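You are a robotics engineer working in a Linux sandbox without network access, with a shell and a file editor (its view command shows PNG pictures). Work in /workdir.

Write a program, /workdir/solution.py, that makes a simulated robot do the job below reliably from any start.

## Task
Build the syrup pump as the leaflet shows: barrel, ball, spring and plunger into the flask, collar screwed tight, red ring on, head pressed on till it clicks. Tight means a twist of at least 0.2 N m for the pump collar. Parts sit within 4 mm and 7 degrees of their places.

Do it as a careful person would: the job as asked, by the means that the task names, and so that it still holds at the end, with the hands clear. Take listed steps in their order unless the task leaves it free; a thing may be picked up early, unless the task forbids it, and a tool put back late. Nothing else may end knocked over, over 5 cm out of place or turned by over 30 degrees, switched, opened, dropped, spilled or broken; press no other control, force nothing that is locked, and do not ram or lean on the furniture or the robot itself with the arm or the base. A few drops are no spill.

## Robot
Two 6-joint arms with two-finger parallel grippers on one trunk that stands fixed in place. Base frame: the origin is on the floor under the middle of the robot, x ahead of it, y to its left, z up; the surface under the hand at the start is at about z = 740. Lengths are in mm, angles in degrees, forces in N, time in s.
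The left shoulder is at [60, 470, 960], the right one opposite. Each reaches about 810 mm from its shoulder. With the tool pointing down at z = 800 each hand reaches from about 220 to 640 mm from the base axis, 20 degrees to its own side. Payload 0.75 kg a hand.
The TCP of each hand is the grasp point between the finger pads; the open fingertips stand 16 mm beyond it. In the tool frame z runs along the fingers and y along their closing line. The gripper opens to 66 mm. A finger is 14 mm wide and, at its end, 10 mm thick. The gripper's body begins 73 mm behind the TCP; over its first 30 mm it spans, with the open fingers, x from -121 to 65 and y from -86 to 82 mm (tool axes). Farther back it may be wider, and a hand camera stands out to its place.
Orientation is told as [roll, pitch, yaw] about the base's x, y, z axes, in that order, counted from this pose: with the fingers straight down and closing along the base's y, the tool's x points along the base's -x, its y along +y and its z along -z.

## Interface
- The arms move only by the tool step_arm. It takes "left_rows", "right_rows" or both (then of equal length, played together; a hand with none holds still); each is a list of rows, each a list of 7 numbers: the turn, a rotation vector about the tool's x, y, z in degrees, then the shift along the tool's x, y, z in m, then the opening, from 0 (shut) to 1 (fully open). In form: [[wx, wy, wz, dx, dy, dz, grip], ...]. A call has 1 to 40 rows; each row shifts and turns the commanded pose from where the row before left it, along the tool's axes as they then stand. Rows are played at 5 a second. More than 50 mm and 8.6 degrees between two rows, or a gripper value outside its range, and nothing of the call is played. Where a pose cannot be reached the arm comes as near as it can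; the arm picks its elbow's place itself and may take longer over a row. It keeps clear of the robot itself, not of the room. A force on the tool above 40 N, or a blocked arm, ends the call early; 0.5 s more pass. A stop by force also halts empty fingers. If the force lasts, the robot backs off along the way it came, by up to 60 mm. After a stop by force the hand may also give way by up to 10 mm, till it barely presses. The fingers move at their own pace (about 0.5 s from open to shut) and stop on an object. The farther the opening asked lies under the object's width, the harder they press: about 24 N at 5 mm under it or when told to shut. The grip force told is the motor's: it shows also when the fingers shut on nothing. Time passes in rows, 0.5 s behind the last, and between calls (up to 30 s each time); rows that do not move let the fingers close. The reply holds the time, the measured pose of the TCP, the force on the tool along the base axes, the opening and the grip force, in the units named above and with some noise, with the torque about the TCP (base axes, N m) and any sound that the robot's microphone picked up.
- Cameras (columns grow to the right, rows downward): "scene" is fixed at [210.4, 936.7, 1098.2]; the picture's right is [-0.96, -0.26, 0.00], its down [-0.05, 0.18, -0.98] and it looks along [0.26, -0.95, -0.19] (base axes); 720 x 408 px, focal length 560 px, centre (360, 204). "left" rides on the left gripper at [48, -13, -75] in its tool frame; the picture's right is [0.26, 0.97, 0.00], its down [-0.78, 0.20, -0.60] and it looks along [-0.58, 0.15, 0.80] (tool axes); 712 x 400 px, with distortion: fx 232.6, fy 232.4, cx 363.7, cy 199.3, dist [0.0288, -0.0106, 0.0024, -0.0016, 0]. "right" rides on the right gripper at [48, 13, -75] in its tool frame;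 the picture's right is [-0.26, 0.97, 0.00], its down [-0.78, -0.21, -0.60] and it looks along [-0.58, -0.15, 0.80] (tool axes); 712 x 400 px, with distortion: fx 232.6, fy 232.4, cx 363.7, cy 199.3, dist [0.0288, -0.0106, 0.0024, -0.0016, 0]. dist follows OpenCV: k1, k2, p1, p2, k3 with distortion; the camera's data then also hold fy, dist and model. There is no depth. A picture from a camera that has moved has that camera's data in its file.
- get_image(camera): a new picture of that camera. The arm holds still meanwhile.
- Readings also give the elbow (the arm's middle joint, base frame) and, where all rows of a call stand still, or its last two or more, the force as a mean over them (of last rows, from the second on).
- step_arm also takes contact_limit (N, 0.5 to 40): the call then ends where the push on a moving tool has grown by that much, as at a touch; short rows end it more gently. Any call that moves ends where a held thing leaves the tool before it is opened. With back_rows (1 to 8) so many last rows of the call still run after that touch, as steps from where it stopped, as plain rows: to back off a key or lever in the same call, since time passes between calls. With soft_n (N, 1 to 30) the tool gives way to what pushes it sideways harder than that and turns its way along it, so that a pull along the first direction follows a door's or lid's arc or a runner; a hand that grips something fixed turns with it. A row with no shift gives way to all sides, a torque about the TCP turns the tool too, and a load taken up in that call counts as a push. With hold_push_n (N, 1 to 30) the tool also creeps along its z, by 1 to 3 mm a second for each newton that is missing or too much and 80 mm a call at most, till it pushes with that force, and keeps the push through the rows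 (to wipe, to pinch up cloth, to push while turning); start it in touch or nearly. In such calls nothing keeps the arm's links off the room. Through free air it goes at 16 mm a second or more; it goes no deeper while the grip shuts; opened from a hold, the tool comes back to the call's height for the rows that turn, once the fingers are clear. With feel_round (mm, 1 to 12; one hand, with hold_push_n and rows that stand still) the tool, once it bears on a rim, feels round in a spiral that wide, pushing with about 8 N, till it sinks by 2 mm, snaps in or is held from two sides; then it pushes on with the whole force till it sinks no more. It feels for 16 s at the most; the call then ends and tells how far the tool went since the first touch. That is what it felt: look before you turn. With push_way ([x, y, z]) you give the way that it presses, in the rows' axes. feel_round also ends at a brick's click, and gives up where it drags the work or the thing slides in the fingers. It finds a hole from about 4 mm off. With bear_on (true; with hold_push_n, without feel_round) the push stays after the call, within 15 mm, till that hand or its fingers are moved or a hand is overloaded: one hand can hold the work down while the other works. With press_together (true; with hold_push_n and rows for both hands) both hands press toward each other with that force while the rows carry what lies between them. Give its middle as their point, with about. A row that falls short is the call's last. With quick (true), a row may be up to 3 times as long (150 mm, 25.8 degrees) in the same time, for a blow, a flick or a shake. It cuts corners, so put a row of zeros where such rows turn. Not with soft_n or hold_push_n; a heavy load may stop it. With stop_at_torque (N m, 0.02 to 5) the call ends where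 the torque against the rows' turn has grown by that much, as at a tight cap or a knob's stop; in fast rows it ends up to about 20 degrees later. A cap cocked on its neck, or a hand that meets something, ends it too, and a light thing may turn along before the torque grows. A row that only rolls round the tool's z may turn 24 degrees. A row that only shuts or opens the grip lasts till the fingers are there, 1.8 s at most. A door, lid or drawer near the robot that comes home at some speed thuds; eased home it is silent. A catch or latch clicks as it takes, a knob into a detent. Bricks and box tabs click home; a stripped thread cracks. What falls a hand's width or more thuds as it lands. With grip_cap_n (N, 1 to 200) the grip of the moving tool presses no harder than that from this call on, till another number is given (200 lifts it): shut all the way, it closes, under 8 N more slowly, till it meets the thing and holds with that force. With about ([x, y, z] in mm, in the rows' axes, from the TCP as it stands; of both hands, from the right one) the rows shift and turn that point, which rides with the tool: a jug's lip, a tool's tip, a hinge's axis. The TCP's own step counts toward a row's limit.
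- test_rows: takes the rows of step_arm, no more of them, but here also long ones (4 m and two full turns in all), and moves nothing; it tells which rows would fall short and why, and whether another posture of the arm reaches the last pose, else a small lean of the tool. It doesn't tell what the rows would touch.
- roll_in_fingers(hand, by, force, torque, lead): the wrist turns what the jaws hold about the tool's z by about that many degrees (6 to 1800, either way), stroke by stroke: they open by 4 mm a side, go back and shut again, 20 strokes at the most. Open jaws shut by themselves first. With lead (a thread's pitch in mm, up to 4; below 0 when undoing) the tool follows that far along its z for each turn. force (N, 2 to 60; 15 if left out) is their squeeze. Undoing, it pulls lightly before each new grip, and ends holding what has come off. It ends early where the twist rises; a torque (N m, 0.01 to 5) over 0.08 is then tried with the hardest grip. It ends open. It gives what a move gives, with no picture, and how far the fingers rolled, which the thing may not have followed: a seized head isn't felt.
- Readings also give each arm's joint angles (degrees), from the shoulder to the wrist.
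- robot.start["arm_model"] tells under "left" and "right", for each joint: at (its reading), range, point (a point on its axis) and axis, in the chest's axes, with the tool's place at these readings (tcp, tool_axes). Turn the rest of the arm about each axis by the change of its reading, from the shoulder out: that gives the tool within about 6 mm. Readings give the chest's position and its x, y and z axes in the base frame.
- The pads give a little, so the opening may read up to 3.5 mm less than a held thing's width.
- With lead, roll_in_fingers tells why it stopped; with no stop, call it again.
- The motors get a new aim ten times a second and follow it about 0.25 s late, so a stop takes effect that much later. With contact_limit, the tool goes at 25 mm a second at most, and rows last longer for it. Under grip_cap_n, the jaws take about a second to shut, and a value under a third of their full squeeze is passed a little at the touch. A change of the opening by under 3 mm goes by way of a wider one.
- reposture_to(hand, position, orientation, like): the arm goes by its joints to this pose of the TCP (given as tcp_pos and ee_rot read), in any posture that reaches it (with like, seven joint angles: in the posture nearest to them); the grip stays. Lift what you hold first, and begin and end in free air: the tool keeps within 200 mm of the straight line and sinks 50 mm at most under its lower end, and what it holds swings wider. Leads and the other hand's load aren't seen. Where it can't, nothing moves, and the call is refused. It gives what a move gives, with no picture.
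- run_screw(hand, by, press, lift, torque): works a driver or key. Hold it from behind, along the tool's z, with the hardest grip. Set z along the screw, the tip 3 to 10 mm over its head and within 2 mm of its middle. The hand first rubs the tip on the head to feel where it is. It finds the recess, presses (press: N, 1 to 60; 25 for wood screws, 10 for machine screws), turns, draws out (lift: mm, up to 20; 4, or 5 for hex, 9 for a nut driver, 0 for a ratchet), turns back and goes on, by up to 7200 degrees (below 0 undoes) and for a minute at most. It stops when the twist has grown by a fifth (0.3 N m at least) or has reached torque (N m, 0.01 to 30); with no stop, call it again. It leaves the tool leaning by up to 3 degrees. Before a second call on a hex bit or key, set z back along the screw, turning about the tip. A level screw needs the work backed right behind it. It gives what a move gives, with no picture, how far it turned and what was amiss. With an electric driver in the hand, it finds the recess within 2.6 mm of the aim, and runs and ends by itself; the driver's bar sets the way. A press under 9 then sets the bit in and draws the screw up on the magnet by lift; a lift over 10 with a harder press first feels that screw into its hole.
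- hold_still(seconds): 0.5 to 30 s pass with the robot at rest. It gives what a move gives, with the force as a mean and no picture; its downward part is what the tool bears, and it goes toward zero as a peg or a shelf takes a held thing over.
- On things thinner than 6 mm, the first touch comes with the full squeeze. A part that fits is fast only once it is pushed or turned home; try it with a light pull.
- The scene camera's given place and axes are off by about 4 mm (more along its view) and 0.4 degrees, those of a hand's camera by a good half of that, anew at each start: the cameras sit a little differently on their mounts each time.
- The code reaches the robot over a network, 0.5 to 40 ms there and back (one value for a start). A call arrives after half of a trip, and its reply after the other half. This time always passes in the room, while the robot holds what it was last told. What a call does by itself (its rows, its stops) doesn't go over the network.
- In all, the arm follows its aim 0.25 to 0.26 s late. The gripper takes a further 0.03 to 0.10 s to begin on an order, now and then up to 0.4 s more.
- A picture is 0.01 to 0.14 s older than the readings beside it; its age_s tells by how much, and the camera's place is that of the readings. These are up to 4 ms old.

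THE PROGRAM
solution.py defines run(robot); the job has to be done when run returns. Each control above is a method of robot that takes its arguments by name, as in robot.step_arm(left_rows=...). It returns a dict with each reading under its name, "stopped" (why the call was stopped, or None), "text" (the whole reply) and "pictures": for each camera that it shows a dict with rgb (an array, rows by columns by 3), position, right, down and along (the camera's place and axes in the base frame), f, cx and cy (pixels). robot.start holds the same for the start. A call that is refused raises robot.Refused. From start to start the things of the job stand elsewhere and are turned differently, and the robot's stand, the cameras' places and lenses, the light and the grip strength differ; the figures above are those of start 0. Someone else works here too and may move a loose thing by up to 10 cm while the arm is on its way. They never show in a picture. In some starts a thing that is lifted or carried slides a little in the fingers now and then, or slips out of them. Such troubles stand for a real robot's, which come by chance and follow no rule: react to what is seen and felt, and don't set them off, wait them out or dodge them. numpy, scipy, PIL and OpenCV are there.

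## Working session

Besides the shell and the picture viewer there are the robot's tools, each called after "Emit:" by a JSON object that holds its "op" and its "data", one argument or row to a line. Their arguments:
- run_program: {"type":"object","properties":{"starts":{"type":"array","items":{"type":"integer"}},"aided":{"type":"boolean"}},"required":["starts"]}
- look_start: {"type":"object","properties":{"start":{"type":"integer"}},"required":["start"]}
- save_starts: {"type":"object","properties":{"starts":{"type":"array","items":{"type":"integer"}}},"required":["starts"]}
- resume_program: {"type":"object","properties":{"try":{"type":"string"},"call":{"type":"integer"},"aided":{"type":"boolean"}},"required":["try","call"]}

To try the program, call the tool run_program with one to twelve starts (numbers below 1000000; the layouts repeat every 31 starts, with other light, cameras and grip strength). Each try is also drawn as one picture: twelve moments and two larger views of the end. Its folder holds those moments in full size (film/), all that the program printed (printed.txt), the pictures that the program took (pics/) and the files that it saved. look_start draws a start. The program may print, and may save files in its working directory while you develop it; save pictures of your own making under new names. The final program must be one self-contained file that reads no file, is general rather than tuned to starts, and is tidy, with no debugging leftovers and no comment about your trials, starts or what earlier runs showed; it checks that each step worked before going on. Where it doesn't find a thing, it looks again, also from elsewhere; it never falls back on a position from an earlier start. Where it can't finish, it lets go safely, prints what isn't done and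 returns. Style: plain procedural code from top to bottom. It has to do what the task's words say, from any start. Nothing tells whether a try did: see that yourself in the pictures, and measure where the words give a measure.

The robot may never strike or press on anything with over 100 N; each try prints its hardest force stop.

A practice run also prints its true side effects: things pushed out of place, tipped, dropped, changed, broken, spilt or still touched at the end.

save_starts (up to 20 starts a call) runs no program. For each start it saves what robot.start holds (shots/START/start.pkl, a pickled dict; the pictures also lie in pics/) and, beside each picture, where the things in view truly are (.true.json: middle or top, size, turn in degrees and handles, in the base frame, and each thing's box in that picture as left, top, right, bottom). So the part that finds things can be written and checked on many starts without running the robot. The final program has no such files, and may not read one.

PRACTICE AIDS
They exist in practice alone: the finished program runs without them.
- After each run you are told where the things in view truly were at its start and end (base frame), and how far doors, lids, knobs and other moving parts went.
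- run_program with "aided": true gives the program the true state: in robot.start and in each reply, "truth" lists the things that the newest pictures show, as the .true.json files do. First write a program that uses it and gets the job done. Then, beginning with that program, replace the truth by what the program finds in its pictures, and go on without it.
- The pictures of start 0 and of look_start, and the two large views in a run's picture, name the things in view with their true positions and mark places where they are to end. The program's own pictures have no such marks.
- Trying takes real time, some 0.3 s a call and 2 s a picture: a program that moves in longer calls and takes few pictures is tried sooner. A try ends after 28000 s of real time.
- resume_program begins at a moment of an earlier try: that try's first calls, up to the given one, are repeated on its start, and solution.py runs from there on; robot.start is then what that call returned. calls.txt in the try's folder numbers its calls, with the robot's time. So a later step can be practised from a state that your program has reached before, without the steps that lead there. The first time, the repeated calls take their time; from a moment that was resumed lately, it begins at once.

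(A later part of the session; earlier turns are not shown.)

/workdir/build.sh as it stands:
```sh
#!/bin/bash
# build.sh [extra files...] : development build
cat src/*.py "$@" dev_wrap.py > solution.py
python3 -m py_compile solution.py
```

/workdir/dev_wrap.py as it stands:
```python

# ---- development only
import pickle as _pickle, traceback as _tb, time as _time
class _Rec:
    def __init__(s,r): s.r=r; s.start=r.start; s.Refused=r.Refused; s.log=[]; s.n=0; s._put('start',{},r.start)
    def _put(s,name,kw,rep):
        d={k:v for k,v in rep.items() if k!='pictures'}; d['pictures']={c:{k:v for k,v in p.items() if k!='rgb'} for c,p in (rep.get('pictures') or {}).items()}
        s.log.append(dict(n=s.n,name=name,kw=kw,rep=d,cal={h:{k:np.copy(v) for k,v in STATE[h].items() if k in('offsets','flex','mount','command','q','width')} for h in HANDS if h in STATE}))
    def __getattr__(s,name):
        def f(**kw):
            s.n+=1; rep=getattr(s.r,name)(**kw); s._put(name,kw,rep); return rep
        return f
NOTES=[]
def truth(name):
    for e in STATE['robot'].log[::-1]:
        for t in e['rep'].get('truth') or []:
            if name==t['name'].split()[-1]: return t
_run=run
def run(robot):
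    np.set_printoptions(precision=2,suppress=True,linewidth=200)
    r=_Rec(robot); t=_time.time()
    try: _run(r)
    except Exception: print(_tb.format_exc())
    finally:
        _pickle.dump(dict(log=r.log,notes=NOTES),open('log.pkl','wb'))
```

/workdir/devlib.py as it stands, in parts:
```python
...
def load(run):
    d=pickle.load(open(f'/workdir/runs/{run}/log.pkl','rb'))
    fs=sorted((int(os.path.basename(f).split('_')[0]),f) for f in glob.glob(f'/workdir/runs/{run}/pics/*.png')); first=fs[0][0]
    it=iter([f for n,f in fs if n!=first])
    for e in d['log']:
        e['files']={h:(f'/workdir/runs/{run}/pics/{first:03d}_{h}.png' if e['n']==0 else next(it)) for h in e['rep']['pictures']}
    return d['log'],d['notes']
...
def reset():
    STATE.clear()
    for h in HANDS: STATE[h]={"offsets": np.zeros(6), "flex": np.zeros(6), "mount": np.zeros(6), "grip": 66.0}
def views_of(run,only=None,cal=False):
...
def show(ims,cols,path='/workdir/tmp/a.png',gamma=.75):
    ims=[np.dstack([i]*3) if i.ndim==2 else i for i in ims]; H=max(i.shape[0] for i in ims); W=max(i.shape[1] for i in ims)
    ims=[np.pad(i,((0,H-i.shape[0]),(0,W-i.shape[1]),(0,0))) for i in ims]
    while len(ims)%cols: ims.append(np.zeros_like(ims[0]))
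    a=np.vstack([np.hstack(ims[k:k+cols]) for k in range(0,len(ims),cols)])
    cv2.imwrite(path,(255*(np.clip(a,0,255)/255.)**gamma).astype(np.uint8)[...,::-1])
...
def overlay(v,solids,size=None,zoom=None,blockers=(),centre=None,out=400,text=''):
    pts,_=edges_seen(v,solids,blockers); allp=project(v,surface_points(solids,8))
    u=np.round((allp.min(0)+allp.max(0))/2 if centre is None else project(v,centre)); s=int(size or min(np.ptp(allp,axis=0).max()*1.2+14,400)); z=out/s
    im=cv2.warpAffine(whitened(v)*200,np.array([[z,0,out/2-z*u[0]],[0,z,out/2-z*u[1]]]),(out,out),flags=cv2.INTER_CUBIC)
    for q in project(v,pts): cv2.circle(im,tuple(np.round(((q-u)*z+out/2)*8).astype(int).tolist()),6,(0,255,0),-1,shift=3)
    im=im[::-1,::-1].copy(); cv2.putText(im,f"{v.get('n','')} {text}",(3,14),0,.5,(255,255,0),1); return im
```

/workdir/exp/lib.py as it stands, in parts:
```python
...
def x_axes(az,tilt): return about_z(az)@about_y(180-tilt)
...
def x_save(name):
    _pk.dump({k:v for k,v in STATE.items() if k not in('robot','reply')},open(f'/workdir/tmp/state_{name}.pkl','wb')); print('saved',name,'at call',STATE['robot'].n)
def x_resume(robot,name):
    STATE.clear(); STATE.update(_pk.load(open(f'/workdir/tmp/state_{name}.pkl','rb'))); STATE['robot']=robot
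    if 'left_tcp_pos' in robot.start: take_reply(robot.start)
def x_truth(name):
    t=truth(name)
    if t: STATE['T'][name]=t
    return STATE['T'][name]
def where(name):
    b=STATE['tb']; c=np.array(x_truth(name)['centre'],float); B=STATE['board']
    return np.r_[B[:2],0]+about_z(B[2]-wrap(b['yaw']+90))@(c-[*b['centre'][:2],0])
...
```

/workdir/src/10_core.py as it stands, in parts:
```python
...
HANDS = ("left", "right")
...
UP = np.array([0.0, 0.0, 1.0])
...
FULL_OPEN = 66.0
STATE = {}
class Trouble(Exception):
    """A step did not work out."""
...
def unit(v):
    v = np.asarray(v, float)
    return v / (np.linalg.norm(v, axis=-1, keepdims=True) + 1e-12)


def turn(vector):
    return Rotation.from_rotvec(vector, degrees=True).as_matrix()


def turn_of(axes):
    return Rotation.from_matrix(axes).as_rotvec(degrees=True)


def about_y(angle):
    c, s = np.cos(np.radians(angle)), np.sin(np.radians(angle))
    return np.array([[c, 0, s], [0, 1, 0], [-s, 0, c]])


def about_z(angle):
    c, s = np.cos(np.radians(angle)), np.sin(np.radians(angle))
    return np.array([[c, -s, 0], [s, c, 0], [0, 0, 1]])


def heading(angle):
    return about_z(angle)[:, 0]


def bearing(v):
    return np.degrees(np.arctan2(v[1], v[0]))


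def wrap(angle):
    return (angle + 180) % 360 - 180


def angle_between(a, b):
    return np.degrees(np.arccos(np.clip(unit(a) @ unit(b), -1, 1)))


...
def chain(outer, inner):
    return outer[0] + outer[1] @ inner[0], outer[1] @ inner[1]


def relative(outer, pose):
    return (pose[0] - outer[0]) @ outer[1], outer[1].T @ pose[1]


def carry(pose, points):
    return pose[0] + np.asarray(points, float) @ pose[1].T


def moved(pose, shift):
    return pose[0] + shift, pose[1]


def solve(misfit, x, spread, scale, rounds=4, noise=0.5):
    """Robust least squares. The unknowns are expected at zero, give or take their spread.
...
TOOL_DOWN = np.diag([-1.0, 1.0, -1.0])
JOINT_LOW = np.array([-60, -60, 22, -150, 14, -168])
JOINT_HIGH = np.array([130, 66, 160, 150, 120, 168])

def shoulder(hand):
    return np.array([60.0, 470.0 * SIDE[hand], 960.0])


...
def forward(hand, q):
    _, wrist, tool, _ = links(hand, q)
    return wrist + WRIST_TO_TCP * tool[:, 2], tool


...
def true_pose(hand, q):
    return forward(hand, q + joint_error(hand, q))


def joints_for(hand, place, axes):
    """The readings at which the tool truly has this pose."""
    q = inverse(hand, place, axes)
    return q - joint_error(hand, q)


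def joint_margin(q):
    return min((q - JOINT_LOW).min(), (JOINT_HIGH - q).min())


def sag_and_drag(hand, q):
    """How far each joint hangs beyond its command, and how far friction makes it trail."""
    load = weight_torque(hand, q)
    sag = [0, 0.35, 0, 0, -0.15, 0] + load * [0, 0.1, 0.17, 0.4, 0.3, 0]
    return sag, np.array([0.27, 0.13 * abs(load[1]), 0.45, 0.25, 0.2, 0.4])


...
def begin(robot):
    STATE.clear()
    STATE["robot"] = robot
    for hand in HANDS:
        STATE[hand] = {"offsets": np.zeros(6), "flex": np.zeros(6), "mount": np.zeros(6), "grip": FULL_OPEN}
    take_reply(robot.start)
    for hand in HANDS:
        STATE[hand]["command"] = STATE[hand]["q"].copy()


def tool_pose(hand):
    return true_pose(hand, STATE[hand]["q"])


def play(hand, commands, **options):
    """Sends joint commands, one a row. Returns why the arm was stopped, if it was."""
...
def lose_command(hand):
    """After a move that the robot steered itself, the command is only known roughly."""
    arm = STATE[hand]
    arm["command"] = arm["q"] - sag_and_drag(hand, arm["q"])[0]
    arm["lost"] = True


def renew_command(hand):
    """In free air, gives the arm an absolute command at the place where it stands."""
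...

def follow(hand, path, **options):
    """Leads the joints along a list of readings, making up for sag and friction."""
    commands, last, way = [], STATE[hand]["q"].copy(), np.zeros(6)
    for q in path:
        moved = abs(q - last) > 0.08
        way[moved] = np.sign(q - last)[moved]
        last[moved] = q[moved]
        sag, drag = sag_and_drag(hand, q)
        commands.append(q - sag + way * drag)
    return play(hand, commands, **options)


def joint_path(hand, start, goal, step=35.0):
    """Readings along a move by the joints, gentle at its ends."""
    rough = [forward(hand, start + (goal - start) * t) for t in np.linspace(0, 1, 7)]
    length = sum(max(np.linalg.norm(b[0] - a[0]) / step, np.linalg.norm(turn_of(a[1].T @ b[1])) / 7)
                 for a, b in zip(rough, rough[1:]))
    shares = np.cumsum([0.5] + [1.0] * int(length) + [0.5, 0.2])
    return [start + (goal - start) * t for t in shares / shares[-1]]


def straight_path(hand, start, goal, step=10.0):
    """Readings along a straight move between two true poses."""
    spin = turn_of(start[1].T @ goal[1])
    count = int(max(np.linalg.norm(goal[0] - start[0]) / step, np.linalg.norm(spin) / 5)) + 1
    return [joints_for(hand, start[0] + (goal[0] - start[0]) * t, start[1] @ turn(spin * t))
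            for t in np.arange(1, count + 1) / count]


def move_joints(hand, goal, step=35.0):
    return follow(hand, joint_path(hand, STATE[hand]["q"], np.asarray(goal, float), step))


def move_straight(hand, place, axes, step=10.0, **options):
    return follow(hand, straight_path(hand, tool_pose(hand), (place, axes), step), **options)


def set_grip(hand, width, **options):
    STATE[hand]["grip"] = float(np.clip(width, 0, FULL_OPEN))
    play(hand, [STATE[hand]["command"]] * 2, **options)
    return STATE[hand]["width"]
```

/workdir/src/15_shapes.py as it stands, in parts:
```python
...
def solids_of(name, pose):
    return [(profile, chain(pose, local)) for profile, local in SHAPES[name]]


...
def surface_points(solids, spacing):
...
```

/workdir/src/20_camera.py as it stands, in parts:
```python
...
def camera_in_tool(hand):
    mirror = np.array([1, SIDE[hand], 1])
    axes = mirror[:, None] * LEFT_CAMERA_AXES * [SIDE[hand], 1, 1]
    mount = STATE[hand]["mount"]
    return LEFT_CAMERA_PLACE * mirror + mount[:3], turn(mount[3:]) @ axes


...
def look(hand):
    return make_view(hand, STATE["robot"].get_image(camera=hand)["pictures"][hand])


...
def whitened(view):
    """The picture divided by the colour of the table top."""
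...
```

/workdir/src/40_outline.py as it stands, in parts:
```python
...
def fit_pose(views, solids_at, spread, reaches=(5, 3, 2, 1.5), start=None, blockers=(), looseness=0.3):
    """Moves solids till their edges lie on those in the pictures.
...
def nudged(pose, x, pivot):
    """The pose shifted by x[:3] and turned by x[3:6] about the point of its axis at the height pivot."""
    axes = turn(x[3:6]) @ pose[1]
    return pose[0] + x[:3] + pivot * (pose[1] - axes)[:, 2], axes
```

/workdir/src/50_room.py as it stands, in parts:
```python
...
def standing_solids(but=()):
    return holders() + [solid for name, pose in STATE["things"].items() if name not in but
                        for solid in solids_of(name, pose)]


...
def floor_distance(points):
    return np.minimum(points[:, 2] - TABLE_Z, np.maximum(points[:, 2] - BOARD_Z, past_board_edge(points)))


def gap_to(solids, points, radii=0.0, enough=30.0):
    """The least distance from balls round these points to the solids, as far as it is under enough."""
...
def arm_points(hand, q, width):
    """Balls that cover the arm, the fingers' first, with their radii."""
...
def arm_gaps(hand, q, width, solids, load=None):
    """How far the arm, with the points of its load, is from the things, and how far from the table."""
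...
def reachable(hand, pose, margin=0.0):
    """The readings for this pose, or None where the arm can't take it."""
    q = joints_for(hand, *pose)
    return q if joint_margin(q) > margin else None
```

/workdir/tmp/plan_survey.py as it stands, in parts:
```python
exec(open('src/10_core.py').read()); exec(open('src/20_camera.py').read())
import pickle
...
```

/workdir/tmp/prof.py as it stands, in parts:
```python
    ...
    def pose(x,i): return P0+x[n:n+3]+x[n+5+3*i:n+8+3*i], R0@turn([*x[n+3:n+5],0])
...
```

```bash
cd /workdir && python3 - <<'E'
s=open('src/10_core.py').read()
s=s.replace('JOINT_HIGH = np.array([130, 66, 160, 150, 120, 168])','JOINT_HIGH = np.array([130, 69.5, 160, 160, 120, 168])').replace('JOINT_LOW = np.array([-60, -60, 22, -150, 14, -168])','JOINT_LOW = np.array([-60, -60, 20, -160, 14, -168])')
s=s.replace('''    STATE["robot"] = robot
''','''    STATE.update(robot=robot, things={})
''').replace('''"mount": np.zeros(6), "grip": FULL_OPEN}''','''"mount": np.zeros(6), "grip": FULL_OPEN,
                       "holds": None}''')
i=s.index('def follow(')
s=s[:i]+'''def follow(hand, path, **options):
    """Leads the joints along a list of readings, making up for sag and friction."""
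    commands, last, way = [], STATE[hand]["q"].copy(), np.zeros(6)
    for q in path:
        shifted = abs(q - last) > 0.08
        way[shifted] = np.sign(q - last)[shifted]
        last[shifted] = q[shifted]
        sag, drag = sag_and_drag(hand, q)
        commands.append(q - sag + way * drag)
    return play(hand, commands, **options)


def joint_path(hand, start, goal, step=35.0):
    """Readings along a move by the joints, gentle at its ends."""
    rough = [forward(hand, start + (goal - start) * t) for t in np.linspace(0, 1, 7)]
    length = sum(max(np.linalg.norm(b[0] - a[0]) / step, np.linalg.norm(turn_of(a[1].T @ b[1])) / 7)
                 for a, b in zip(rough, rough[1:]))
    shares = np.cumsum([0.5] + [1.0] * int(length) + [0.5, 0.2])
    return [start + (goal - start) * t for t in shares / shares[-1]]


def straight_path(hand, start, goal, step=10.0):
    """Readings along a straight move between two true poses."""
    spin = turn_of(start[1].T @ goal[1])
    count = int(max(np.linalg.norm(goal[0] - start[0]) / step, np.linalg.norm(spin) / 5)) + 1
    return [joints_for(hand, start[0] + (goal[0] - start[0]) * t, start[1] @ turn(spin * t))
            for t in np.arange(1, count + 1) / count]


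def move_joints(hand, goal, step=35.0):
    return follow(hand, joint_path(hand, STATE[hand]["q"], np.asarray(goal, float), step))


def move_straight(hand, pose, step=10.0, **options):
    return follow(hand, straight_path(hand, tool_pose(hand), pose, step), **options)


def joint_levers(hand, q, point):
    """How a point that rides with the tool moves for a degree at each joint."""
    here = carry(true_pose(hand, q), point)
    return np.column_stack([(carry(true_pose(hand, q + 0.01 * e), point) - here) * 100 for e in np.eye(6)])


def settle(hand, pose, point=(0, 0, 10), level=0.8, height=1.5, tries=8):
    """Works a point of the tool to where this pose has it, against friction. Returns what is left to go."""
    arm = STATE[hand]
    goal, aim = joints_for(hand, *pose), carry(pose, point)
    extra = np.zeros(6)
    for _ in range(tries):
        miss = aim - carry(tool_pose(hand), point)
        if np.hypot(*miss[:2]) < level and abs(miss[2]) < height:
            break
        step = np.where(abs(goal - arm["q"]) > [0.35, 0.6, 0.7, 1.2, 1.2, 1.0], goal - arm["q"], 0)
        levers = joint_levers(hand, arm["q"], point)
        weights = np.array([1, 1, 1 if abs(miss[2]) > height else 0.1])
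        freedom = np.array([0.15, 0.5 if abs(miss[2]) > height else 0.02, 0.15, 1, 1, 0.01])
        scaled = weights[:, None] * levers * freedom
        step += freedom * np.linalg.solve(scaled.T @ scaled + 0.1 * np.eye(6), scaled.T @ (weights * (miss - levers @ step)))
        way = np.sign(step) * (abs(step) * np.linalg.norm(levers, axis=0) > 0.25) + np.sign(step) * (abs(step) > 0.9)
        way = np.sign(way)
        extra = np.where(way * extra > 0, extra, 0)
        sag, drag = sag_and_drag(hand, arm["q"])
        wanted = arm["q"] + step
        if play(hand, [np.where(way != 0, wanted - sag + 0.8 * way * drag + extra, arm["command"])]):
            break
        extra += 0.7 * (wanted - arm["q"]) * (way != 0)
    return aim - carry(tool_pose(hand), point)


def set_grip(hand, width, **options):
    STATE[hand]["grip"] = float(np.clip(width, 0, FULL_OPEN))
    play(hand, [STATE[hand]["command"]] * 2, **options)
    return STATE[hand]["width"]
'''
open('src/10_core.py','w').write(s)
E
cat > src/55_travel.py <<'E'


def load_of(hand):
    """Points, in the tool's axes, on what the hand holds."""
    arm = STATE[hand]
    return surface_points(solids_of(arm["holds"], arm["in_hand"]), 12) if arm["holds"] else None


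def is_clear(hand, path, width, solids, load=None, things=6.0, table=4.0):
    for q in path:
        if joint_margin(q) < -3:
            return False
        to_things, to_table = arm_gaps(hand, q, width, solids, load)
        if to_things < things or to_table < table:
            return False
    return True


def plan_way(hand, start, goal, width, solids, load):
    """The stops of a move by the joints that keeps clear of everything, or None."""
    def leg(a, b, ends):
        path = np.array(joint_path(hand, a, b, 14))
        places = np.array([forward(hand, q)[0] for q in path])
        from_ends = np.min([np.linalg.norm(places - forward(hand, q)[0], axis=1) + gap / 0.3 for q, gap in ends], 0)
        return all(is_clear(hand, [q], width, solids, load, margin, margin)
                   for q, margin in zip(path, np.minimum(0.3 * from_ends, 22)))

    ends = [(q, min(*arm_gaps(hand, q, width, solids, load), 12) - 4) for q in (start, goal)]
    raised = np.array([0, -1, 0, 0, 0, 0])
    drawn_in = np.array([0, -1, 0.7, 0, 0, 0])
    lifts = [k * way for way in (raised, drawn_in) for k in (6, 13, 22, 34)]
    outs, backs = ([q] + [q + lift for lift in lifts if leg(q, q + lift, ends)] for q in (start, goal))
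    for i, j in sorted(np.ndindex(len(outs), len(backs)),
                       key=lambda pair: abs(outs[pair[0]] - start).sum() + abs(backs[pair[1]] - goal).sum()):
        if leg(outs[i], backs[j], ends):
            return [outs[i]] * (i > 0) + [backs[j]] + [goal] * (j > 0)
    return None


def travel(hand, goal):
    """Takes the arm through free air to these readings."""
    arm = STATE[hand]
    if arm.get("lost"):
        renew_command(hand)
    stops = plan_way(hand, arm["q"], goal, arm["width"], standing_solids(), load_of(hand))
    if stops is None:
        raise Trouble(f"the {hand} arm finds no clear way")
    legs = zip([arm["q"]] + stops, stops)
    stopped = follow(hand, [q for a, b in legs for q in joint_path(hand, a, b, 25 if arm["holds"] else 35)])
    if not stopped and abs(arm["q"] - goal).max() > 3:
        lose_command(hand)
        stopped = "it fell short"
    if stopped:
        raise Trouble(f"the {hand} arm was stopped on its way: {stopped}")
E
cat > src/60_grasp.py <<'E'


# ---------------------------------------------------------------- choosing grips

# Where on its axis a part is taken, and how wide it is there.
GRIP = {"barrel": (102, 23.5), "ball": (6, 12), "spring": (22, 15.2), "plunger": (60, 10), "collar": (10, 43),
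        "ring": (6.5, 22), "head": (22, 32)}
HOVER = 35.0


def opening_for(name):
    return min(GRIP[name][1] + 16, FULL_OPEN)


def tool_for(pose, in_hand):
    """The tool's pose that gives the held part this pose."""
    axes = pose[1] @ in_hand[1].T
    return pose[0] - axes @ in_hand[0], axes


def lean_of(in_hand):
    """The angle from the fingers to the held part's axis: 0 as when taken from straight above,
    more than 0 with the camera on the upper side."""
    axis = in_hand[1][:, 2]
    return np.degrees(np.arctan2(axis[0], -axis[2]))


def grip_options(hand, name, pose):
    """Tool poses within reach that would pinch the part across its axis, each with its cost."""
    axis = pose[1][:, 2]
    centre = carry(pose, (0, 0, GRIP[name][0]))
    level = unit(np.cross(UP, axis) + 1e-6 * heading(bearing(centre - shoulder(hand)) + 90))
    options = []
    for around in range(0, 360, 10):
        across = turn(around * axis) @ level
        if abs(across[2]) > 0.55:
            continue
        down = unit(across[2] * across - UP)
        for tilt in range(-55, 56, 5):
            along = turn(tilt * across) @ down
            axes = np.column_stack([np.cross(across, along), across, along])
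            place = centre - axes @ [3, 0, 9]
            tips = carry((place, axes), [(x, y, 17) for x in (-1, 9) for y in (-0.5 * opening_for(name), 0.5 * opening_for(name))])
            short = max(2.0 - floor_distance(tips).min(), 0) / -along[2]
            q = reachable(hand, (place - short * along, axes)) if short < 5.5 else None
            if q is not None:
                cost = abs(tilt) / 10 + 8 * abs(across[2]) + short / 3 + max(12 - joint_margin(q), 0) / 6 + abs(q[5]) / 150
                options.append((cost, (place - short * along, axes)))
    return options


def grip_gap(hand, name, pose, tool):
    """The room that a grip leaves to other things; below zero if it can't be done."""
    others = standing_solids(but=(name,))
    gaps = []
    for lift, width in ((0, opening_for(name)), (0, GRIP[name][1]), (12, opening_for(name)), (HOVER, FULL_OPEN)):
        q = reachable(hand, moved(tool, lift * UP), -1)
        if q is None:
            return -1
        to_things, to_table = arm_gaps(hand, q, width, others)
        points, radii = arm_points(hand, q, width)
        to_part = gap_to(solids_of(name, pose)[0 if width > GRIP[name][1] else 1:], points, radii)
        body_to_table = (floor_distance(points) - radii)[2 * len(FINGER_POINTS):].min()
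        if to_table < 1 or to_part < 3 or to_things < 2.5 or body_to_table < 3:
            return -1
        gaps.append(min(to_things, 2 * body_to_table))
    return min(gaps)


def best_grip(name, pose, hands, extra_cost, limit=250):
    """The best (hand, tool pose) to take the part. extra_cost(hand, in_hand) is None for a useless grip."""
    options = []
    for hand in hands:
        for cost, tool in grip_options(hand, name, pose):
            extra = extra_cost(hand, relative(tool, pose))
            if extra is not None:
                options.append((cost + extra, hand, tool))
    best, best_cost = None, np.inf
    for cost, hand, tool in sorted(options, key=lambda option: option[0])[:limit]:
        if cost >= best_cost:
            break
        gap = grip_gap(hand, name, pose, tool)
        if gap > 0 and cost + max(14 - gap, 0) / 2.5 < best_cost:
            best, best_cost = (hand, tool), cost + max(14 - gap, 0) / 2.5
    return best
E
cat >> exp/lib.py <<'E'
def x_pose(t,B=None,b=None):
    name=t['name'].split()[-1]; c=np.array(t['centre'],float); d=0
    if b is not None:
        d=B[2]-wrap(b['yaw']+90); c=np.r_[B[:2],0]+about_z(d)@(c-[*b['centre'][:2],0])
    if name=='leaflet': return np.r_[c[:2],740]-96.5*heading(t['yaw']+90+d),about_z(t['yaw']+90+d)
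    R=about_z(t['yaw']-90+d)@about_y(t['tilt'] if name!='ball' else 0)
    return c-R@[19.5*(name=='head'),0,HEIGHT[name]/2],R
def x_true(name): return x_pose(x_truth(name),STATE['board'],STATE['tb'])
def x_world():
    STATE['things']={n:x_true(n) for n in SHAPES if n in STATE['T']}; STATE['leaflet']=x_true('leaflet')
E
cat > tmp/t.py <<'E'
from devlib import *
import json,time
exec(open('exp/lib.py').read())
def layout(st):
    T={}
    for f in glob.glob(f'shots/{st}/pics/*.true.json'):
        for t in json.load(open(f))['things']: T[t['name'].split()[-1]]=t
    reset(); b=T['board']; STATE['board']=np.array([*b['centre'][:2],wrap(b['yaw']+90)],float)
    STATE['things']={n:x_pose(T[n]) for n in SHAPES if n in T}
    STATE['leaflet']=x_pose(T['leaflet']) if 'leaflet' in T else (np.array([660,300,740.]),np.eye(3))
    return T
if __name__=='__main__':
  for st in range(31):
    T=layout(st); s=''; t=time.time()
    for n in GRIP:
        if n not in T: s+=' '*17; continue
        P=STATE['things'][n]; s+=' '+n[:3]
        for h in HANDS:
            g=best_grip(n,P,[h],lambda h,i:0)
            s+='   -  ' if g is None else ' %2d/%-2d'%(angle_between(g[1][1][:,2],-UP),min(grip_gap(h,n,P,g[1]),9))
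    print('%2d'%st,s,'%.0fs'%(time.time()-t))
E
cp tmp/t.py tmp/lay.py; ./py tmp/lay.py
```

```text
 0  bar 20/9    -   bal  0/9   0/9  spr 54/9   0/9  plu 39/9  34/9  col 34/9   0/9  rin  0/9  24/9  hea   -     -   3s
 1  bar 35/3   9/3  bal   -    0/9  spr   -    0/9  plu   -    0/9  col  9/9  34/9  rin  0/9   0/9  hea   -    0/9  2s
 2  bar 15/9   0/9  bal   -    0/9  spr  9/9   9/9  plu 29/9   4/9  col   -    0/9  rin 19/9    -   hea  0/9  34/9  3s
 3  bar 45/9    -   bal   -    0/9  spr 24/9   0/9  plu 54/9  19/9  col  4/9  14/9  rin 24/9    -   hea 39/9  54/9  2s
 4  bar   -    0/9                   spr   -     -   plu 44/9   0/9  col   -    8/9  rin  0/9   0/9  hea 44/9   0/9  2s
 5  bar 25/4   5/4  bal  0/9   0/9  spr   -    0/9  plu 44/9   9/9  col   -    0/9  rin  0/9    -   hea   -    0/9  2s
 6  bar   -     -   bal  4/6   0/3  spr   -    0/9  plu 44/9   9/9  col 39/9   0/9  rin  6/9    -   hea   -    0/9  4s
 7  bar   -   22/3  bal  9/9   0/9  spr   -   20/9  plu 29/9  19/9  col 24/9    -   rin  0/9    -   hea  0/9   9/9  2s
 8  bar   -    0/9  bal 14/9   0/9  spr 14/9   0/9  plu 34/9  19/9  col   -    0/9  rin  0/9  24/9  hea 14/9  49/7  2s
 9  bar   -     -   bal   -    0/9  spr   -    0/9  plu   -    4/9  col 49/9   4/9  rin  4/8  19/9  hea   -   24/9  3s
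10  bar 20/7   9/9  bal  9/9   0/9  spr   -   10/9  plu 34/9  19/9  col   -    3/9  rin  0/9    -   hea  9/9    -   2s
11  bar 14/9  31/9                   spr  9/9   0/9  plu   -    0/9  col 19/9   4/9  rin  0/9  24/9  hea   -   14/9  2s
12  bar 14/9   0/9  bal 24/9   0/9  spr 24/9   0/9  plu 29/9  14/9  col   -    5/9  rin  0/9    -   hea  0/9   4/9  3s
13  bar  0/9    -   bal 24/9   0/9  spr 19/9   9/9  plu 34/9   0/9  col 29/9   0/9  rin  0/3    -   hea   -    0/9  4s
14  bar   -   14/9  bal 14/9   0/9  spr   -    0/9  plu 34/9  19/9  col  0/9    -   rin  0/9  14/9  hea   -    0/9  2s
15  bar 10/9    -   bal  0/9  14/9  spr 29/9   0/9  plu 34/9  19/9  col 49/7   0/9  rin  0/9    -   hea   -   39/9  3s
16  bar   -    5/9  bal 14/9   0/9  spr 49/9   0/9  plu   -    0/9  col   -    0/9  rin  4/9   0/9                   2s
17  bar   -    0/9  bal  0/9   0/9  spr   -    0/9  plu 34/9  19/9  col  0/9    -   rin  0/9    -   hea 34/5  14/9  3s
18  bar 20/9  20/9  bal   -    0/9  spr 34/9   0/9  plu 44/9   9/9  col 34/8   0/9  rin  4/9    -   hea   -    0/9  3s
19  bar 40/9  10/9  bal   -    0/9  spr   -    0/9  plu   -    0/9  col  0/9   0/9  rin  0/4  14/7  hea   -    0/9  3s
20  bar   -    9/2  bal   -    0/9  spr   -    0/9  plu   -    0/9  col   -   24/6  rin  0/9    -   hea 39/9  19/9  2s
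21  bar   -    0/9  bal   -    0/9  spr   -    0/9  plu   -    0/9  col   -   19/9  rin  9/9   0/9  hea 14/9  19/9  2s
22  bar   -     -   bal   -    0/9  spr   -    9/9  plu 49/9   0/9  col   -    0/9  rin  0/9   0/9  hea   -   44/9  3s
23  bar   -     -   bal   -    0/9  spr 34/9   4/9  plu 44/9   4/9  col 24/9  34/9  rin  0/9    -   hea   -    0/2  5s
24  bar   -     -   bal 19/9   0/9  spr 19/9  29/9  plu 19/9   9/9  col   -    0/9  rin  0/9    -   hea  9/9   0/9  4s
25  bar   -   10/9  bal  0/9   0/9  spr 14/9   0/9  plu 44/9  29/9  col   -    0/9  rin  0/9  24/9  hea  9/9    -   3s
26  bar   -    0/9  bal   -    9/9  spr 34/9   0/9  plu 44/9   0/9  col  0/9  19/9  rin  0/9   0/9  hea   -    0/9  4s
27  bar  9/9  45/9  bal   -    0/9  spr   -    5/9  plu   -    0/9  col   -    9/9  rin  0/9  24/9  hea  0/9  29/9  2s
28  bar   -    0/9  bal 14/9   0/9  spr   -    0/9  plu 44/9   0/9  col  0/9  49/9  rin  0/9   4/9  hea  4/9   0/9  3s
29  bar 31/9  35/9  bal   -   14/2  spr 29/9   0/9  plu   -   19/9  col   -    0/9  rin  4/9  14/9  hea  0/9    -   3s
30  bar 41/2    -   bal   -    4/9  spr   -    0/9  plu   -   34/9  col 24/9  24/9  rin   -     -   hea   -    0/9  4s
```

```bash
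cd /workdir && cat >> exp/lib.py <<'E'
def x_note(tag,v,solids): NOTES.append((tag,STATE['robot'].n,v['pose'],solids))
def x_fit(name,views,pose,upright=True):
    sp=[4,4,2]+([.4,.4] if upright else [3,3])+[5 if name=='head' or not upright else .01]
    x,sc,C=fit_pose(views,lambda x:solids_of(name,nudged(pose,x,HEIGHT[name]/2)),sp,(8,5,3,2,1.5,1.5),blockers=standing_solids(but=(name,)))
    P=nudged(pose,x,HEIGHT[name]/2); print(' fit',name,x,'%.2f'%sc,np.sqrt(np.diag(C))[:3]); x_note(name,views[-1],solids_of(name,P)); return P
def x_inhand(h):
    a=STATE[h]; name=a['holds']; v=look(h); w=dict(v,pose=camera_in_tool(h)); w['white']=whitened(v); P=a['in_hand']
    x,sc,C=fit_pose([w],lambda x:solids_of(name,nudged(P,x,GRIP[name][0])),[1.5,.7,1.5,1,3,1],(8,5,3,2,1.5,1.5),looseness=.1)
    a['in_hand']=nudged(P,x,GRIP[name][0]); print(' inhand',name,x,'%.2f'%sc,np.sqrt(np.diag(C)),'grip pt',carry(a['in_hand'],(0,0,GRIP[name][0])),'lean %.1f'%lean_of(a['in_hand'])); x_note('held',w,solids_of(name,a['in_hand'])); return v
def x_take(name,hands,extra=lambda h,i:0):
    x_world(); P=STATE['things'][name]; h,tool=best_grip(name,P,hands,extra); a=STATE[h]; set_grip(h,66)
    q=joints_for(h,*moved(tool,70*UP)); V=[]
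    for d in(-70*np.sign(q[5]),70*np.sign(q[5]),0):
        if is_clear(h,[q+[0,0,0,0,0,d]],66,standing_solids()): travel(h,q+[0,0,0,0,0,d]); V.append(look(h)); break
    travel(h,joints_for(h,*moved(tool,HOVER*UP))); V.append(look(h))
    P2=x_fit(name,V,x_true(name),abs(P[1][2,2])>.99); tool=chain(P2,relative(P,tool)); STATE['things'][name]=P2
    set_grip(h,opening_for(name)); move_straight(h,moved(tool,8*UP),6); settle(h,moved(tool,8*UP),level=1.2,height=3); move_straight(h,tool,2); print(' settle',settle(h,tool,level=1.2))
    T=tool_pose(h); w=set_grip(h,0); print(' width',w,STATE['reply'][h+'_gripper_force'],tool_pose(h)[0]-T[0])
    a['holds']=name; I=relative(T,STATE['things'].pop(name)); c=carry(I,(0,0,GRIP[name][0])); a['in_hand']=moved(I,[0,-c[1],0])
    move_straight(h,moved(tool,HOVER*UP),5); x_inhand(h); print(' truth',truth(name),a['width']); return h
def x_mate_tool(h,P,lifts,prefer=0):
    a=STATE[h]; best=None
    for yaw in range(0,360,10):
        tool=tool_for((P[0],P[1]@about_z(yaw)),a['in_hand']); Q=[reachable(h,moved(tool,l*UP),3) for l in lifts]
        if any(q is None for q in Q) or not is_clear(h,Q,a['width']+14,standing_solids(),None,2): continue
        c=abs(Q[0][5]-prefer)/100+abs(Q[0][3])/100+max(25-min(joint_margin(q) for q in Q),0)/10
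        if best is None or c<best[0]: best=(c,yaw)
    return P[0],P[1]@about_z(best[1])
E
cat > exp/e4.py <<'E'
def run(robot):
    x_resume(robot,'s13'); h='left'; a=STATE[h]
    for g in HANDS: STATE[g]['holds']=None
    x_take('barrel',['left']); a=STATE[h]
    F=STATE['things']['flask']; top=carry(F,(0,0,150))
    P=x_mate_tool(h,(top-[0,0,88],np.eye(3)),(0,30,60,100)); tool=tool_for(P,a['in_hand']); print(joints_for(h,*tool))
    travel(h,joints_for(h,*moved(tool,100*UP))); v=x_inhand(h)
    F=STATE['things']['flask']=x_fit('flask',[v],F); top=carry(F,(0,0,150)); P=(top-[0,0,88],P[1]); tool=tool_for(P,a['in_hand'])
    move_straight(h,moved(tool,35*UP),6); v=x_inhand(h)
    F=STATE['things']['flask']=x_fit('flask',[v],F); top=carry(F,(0,0,150)); P=(top-[0,0,88],P[1]); tool=tool_for(P,a['in_hand'])
    pt=carry(a['in_hand'],(0,0,68)); print(settle(h,moved(tool,30*UP),pt)); move_straight(h,tool,2); print('left',carry(tool,pt)-carry(tool_pose(h),pt),STATE['reply']['left_ft_force']); x_inhand(h); print(truth('barrel'),truth('flask'))
    set_grip(h,40); look(h); print(truth('barrel'),STATE['reply']['text'][-300:]); a['holds']=None
    set_grip(h,66); move_straight(h,moved(tool,50*UP)); STATE['things']['barrel']=(top-[0,0,135],np.eye(3))
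    for az in(-60,30):
        travel(h,joints_for(h,top+[0,0,30],x_axes(az,0))); v=look(h); x_note('barrel',v,solids_of('barrel',STATE['things']['barrel']))
    x_save('s13b')
E
cat > tmp/notes.py <<'E'
from devlib import *
run=sys.argv[1]; L,N=load(run); N=[n for n in N if len(sys.argv)<5 or n[0] in sys.argv[4].split(',')]
V={v['n']:v for v in views_of(run,only=[n[1] for n in N],cal=True)}; ims=[]
for tag,n,pose,solids in N:
    v=V[n]; w=dict(v,pose=pose); w['white']=whitened(v); ims.append(overlay(w,solids,out=int(sys.argv[2]),text=tag))
show(ims,int(sys.argv[3]),gamma=.7)
E
./build.sh exp/lib.py exp/e4.py
```

```text
(no output)
```

Emit:
{"op": "resume_program", "data": {
  "try": "009_start13",
  "call": 48,
  "aided": true
}}

```text
start 13: the program ran to its end; ended at 108 s after 29 calls; force stops 0; side effects: none; picture: runs/011_start13/film.png
truly, at the start (base frame, mm): syrup flask middle [351.0, 191.0, 815.0], turned 98.0 degrees; pump barrel middle [508.0, 83.0, 752.0], turned -135.0 degrees; valve ball middle [381.0, -123.0, 754.0], turned -63.0 degrees; pump spring middle [459.0, -25.0, 763.0], turned -12.0 degrees; pump plunger middle [480.0, -80.0, 785.0], turned -90.0 degrees; portion ring middle [436.0, 138.0, 746.0], turned -73.0 degrees; pump collar middle [325.0, -171.0, 758.0], turned 26.0 degrees; pump head middle [551.0, -228.0, 754.0], turned 113.0 degrees; pump parts board middle [375.0, -85.0, 766.0], turned -90.0 degrees; pump leaflet middle [660.0, 180.0, 873.0], turned -90.0 degrees
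truly, at the end (base frame, mm): syrup flask middle [351.0, 191.0, 815.0], turned 98.0 degrees; pump barrel middle [351.0, 191.0, 824.0], turned 126.0 degrees; valve ball middle [381.0, -123.0, 754.0], turned -63.0 degrees; pump spring middle [459.0, -25.0, 763.0], turned -12.0 degrees; pump plunger middle [480.0, -80.0, 785.0], turned -90.0 degrees; portion ring middle [436.0, 138.0, 746.0], turned -73.0 degrees; pump collar middle [325.0, -171.0, 758.0], turned 26.0 degrees; pump head middle [551.0, -228.0, 754.0], turned 113.0 degrees; pump leaflet middle [660.0, 180.0, 873.0], turned -90.0 degrees; pump parts board middle [375.0, -85.0, 766.0], turned -90.0 degrees
 fit barrel [-0.72 -0.43  0.19 -0.5  -0.51 -0.36] 0.62 [0.22 0.22 0.3 ]
 settle [ 0.26 -0.48  0.46]
 width 21.9 32.4 [ 0.31 -0.39  0.49]
 inhand barrel [-0.36  0.02 -0.4   0.   -0.37  0.04] 0.35 [0.13 0.14 0.38 1.   0.2  0.12] grip pt [2.11 0.02 8.14] lean 86.3
 truth {'name': 'pump barrel', 'centre': [509.0, 82.0, 789.0], 'size': [32.0, 32.0, 138.0], 'yaw': -135.0, 'tilt': 86, 'foot_top_z': [766.0, 812.0]} 21.9
[ 75.4   33.5  118.47 -84.88  87.63 -26.21]
 inhand barrel [-0.   -0.08  0.14 -0.04  3.23 -0.46] 0.51 [0.12 0.12 0.24 1.   0.16 0.12] grip pt [ 2.11 -0.06  8.28] lean 83.0
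 fit flask [-0.5  -1.13  0.43  0.03 -0.06  0.  ] 0.55 [0.56 0.39 0.81]
 inhand barrel [-0.08 -0.06  0.03  0.02 -0.13  0.13] 0.39 [0.12 0.13 0.24 0.99 0.17 0.16] grip pt [ 2.03 -0.12  8.31] lean 83.2
 fit flask [ 1.37 -0.81 -0.29 -0.04 -0.41 -0.  ] 0.46 [0.43 0.33 0.73]
[ 0.17 -0.19  1.43]
left [-0.27  0.63  1.05] [-1.0, 4.0, 1.6]
 inhand barrel [ 0.07 -0.2  -0.18  0.03  0.07  0.27] 0.38 [0.13 0.13 0.27 0.99 0.19 0.15] grip pt [ 2.09 -0.32  8.13] lean 83.1
{'name': 'pump barrel', 'centre': [351.0, 190.0, 869.0], 'size': [32.0, 32.0, 138.0], 'yaw': 122.0, 'tilt': 0, 'foot_top_z': [800.0, 937.0]} {'name': 'syrup flask', 'centre': [351.0, 191.0, 815.0], 'size': [95.0, 95.0, 150.0], 'yaw': 98.0, 'tilt': 0, 'foot_top_z': [740.0, 890.0]}
{'name': 'pump barrel', 'centre': [351.0, 191.0, 824.0], 'size': [32.0, 32.0, 138.0], 'yaw': 126.0, 'tilt': 0, 'foot_top_z': [755.0, 893.0]} width: 65.8
right_gripper_force: 0.0
right_joint angles: [17.8, -12.6, 0.0, 112.3, -0.3, 81.4, 18.2]
right_elbow: [53.2, -471.1, 1265.8]
left joints allow a turn about the tool's z of: [140.0, -200.0]
chest position: [-0.1, -0.1, 960.0]
chest axes: [[1.0, 0.0, 0.0], [0.0, 1.0, 0.0], [0.0, 0.0, 1.0]]
saved s13b at call 29
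```

```bash
cd /workdir && ./py tmp/notes.py 011_start13 450 4; head -3 runs/011_start13/calls.txt; tail -2 runs/011_start13/calls.txt
```

```text
1 2.6 s step_arm
2 3.3 s reposture_to
3 5.7 s step_arm
76 108.2 s step_arm
77 108.2 s get_imageTraceback (most recent call last):
  File "/workdir/tmp/notes.py", line 2, in <module>
    run=sys.argv[1]; L,N=load(run); N=[n for n in N if len(sys.argv)<5 or n[0] in sys.argv[4].split(',')]
                         ~~~~^^^^^
  File "/workdir/devlib.py", line 9, in load
    e['files']={h:(f'/workdir/runs/{run}/pics/{first:03d}_{h}.png' if e['n']==0 else next(it)) for h in e['rep']['pictures']}
                                                                                     ~~~~^^^^
StopIteration
```

View /workdir/tmp/a.png

```text
The path /workdir/tmp/a.png does not exist. Please provide a valid path.
```

```bash
cd /workdir && ls runs/011_start13/pics | grep png | tr '\n' ' '; python3 -c "
import pickle
L=pickle.load(open('runs/011_start13/log.pkl','rb'))['log']
print([(e['n'],list(e['rep']['pictures'])) for e in L if e['rep']['pictures']])"
```

```text
061_left.png 064_left.png 074_left.png 077_left.png 079_left.png 083_left.png 085_left.png 090_left.png 092_left.png [(3, ['left']), (5, ['left']), (14, ['left']), (16, ['left']), (18, ['left']), (21, ['left']), (23, ['left']), (27, ['left']), (29, ['left'])]
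```

```bash
cd /workdir && sed -i "s/; first=fs\[0\]\[0\]/; first=fs[0][0] if len(fs)==sum(len(e['rep']['pictures']) for e in d['log']) and d['log'][0]['rep']['pictures'] else -1/" devlib.py && ./py tmp/notes.py 011_start13 450 4
```

```text
(no output)
```

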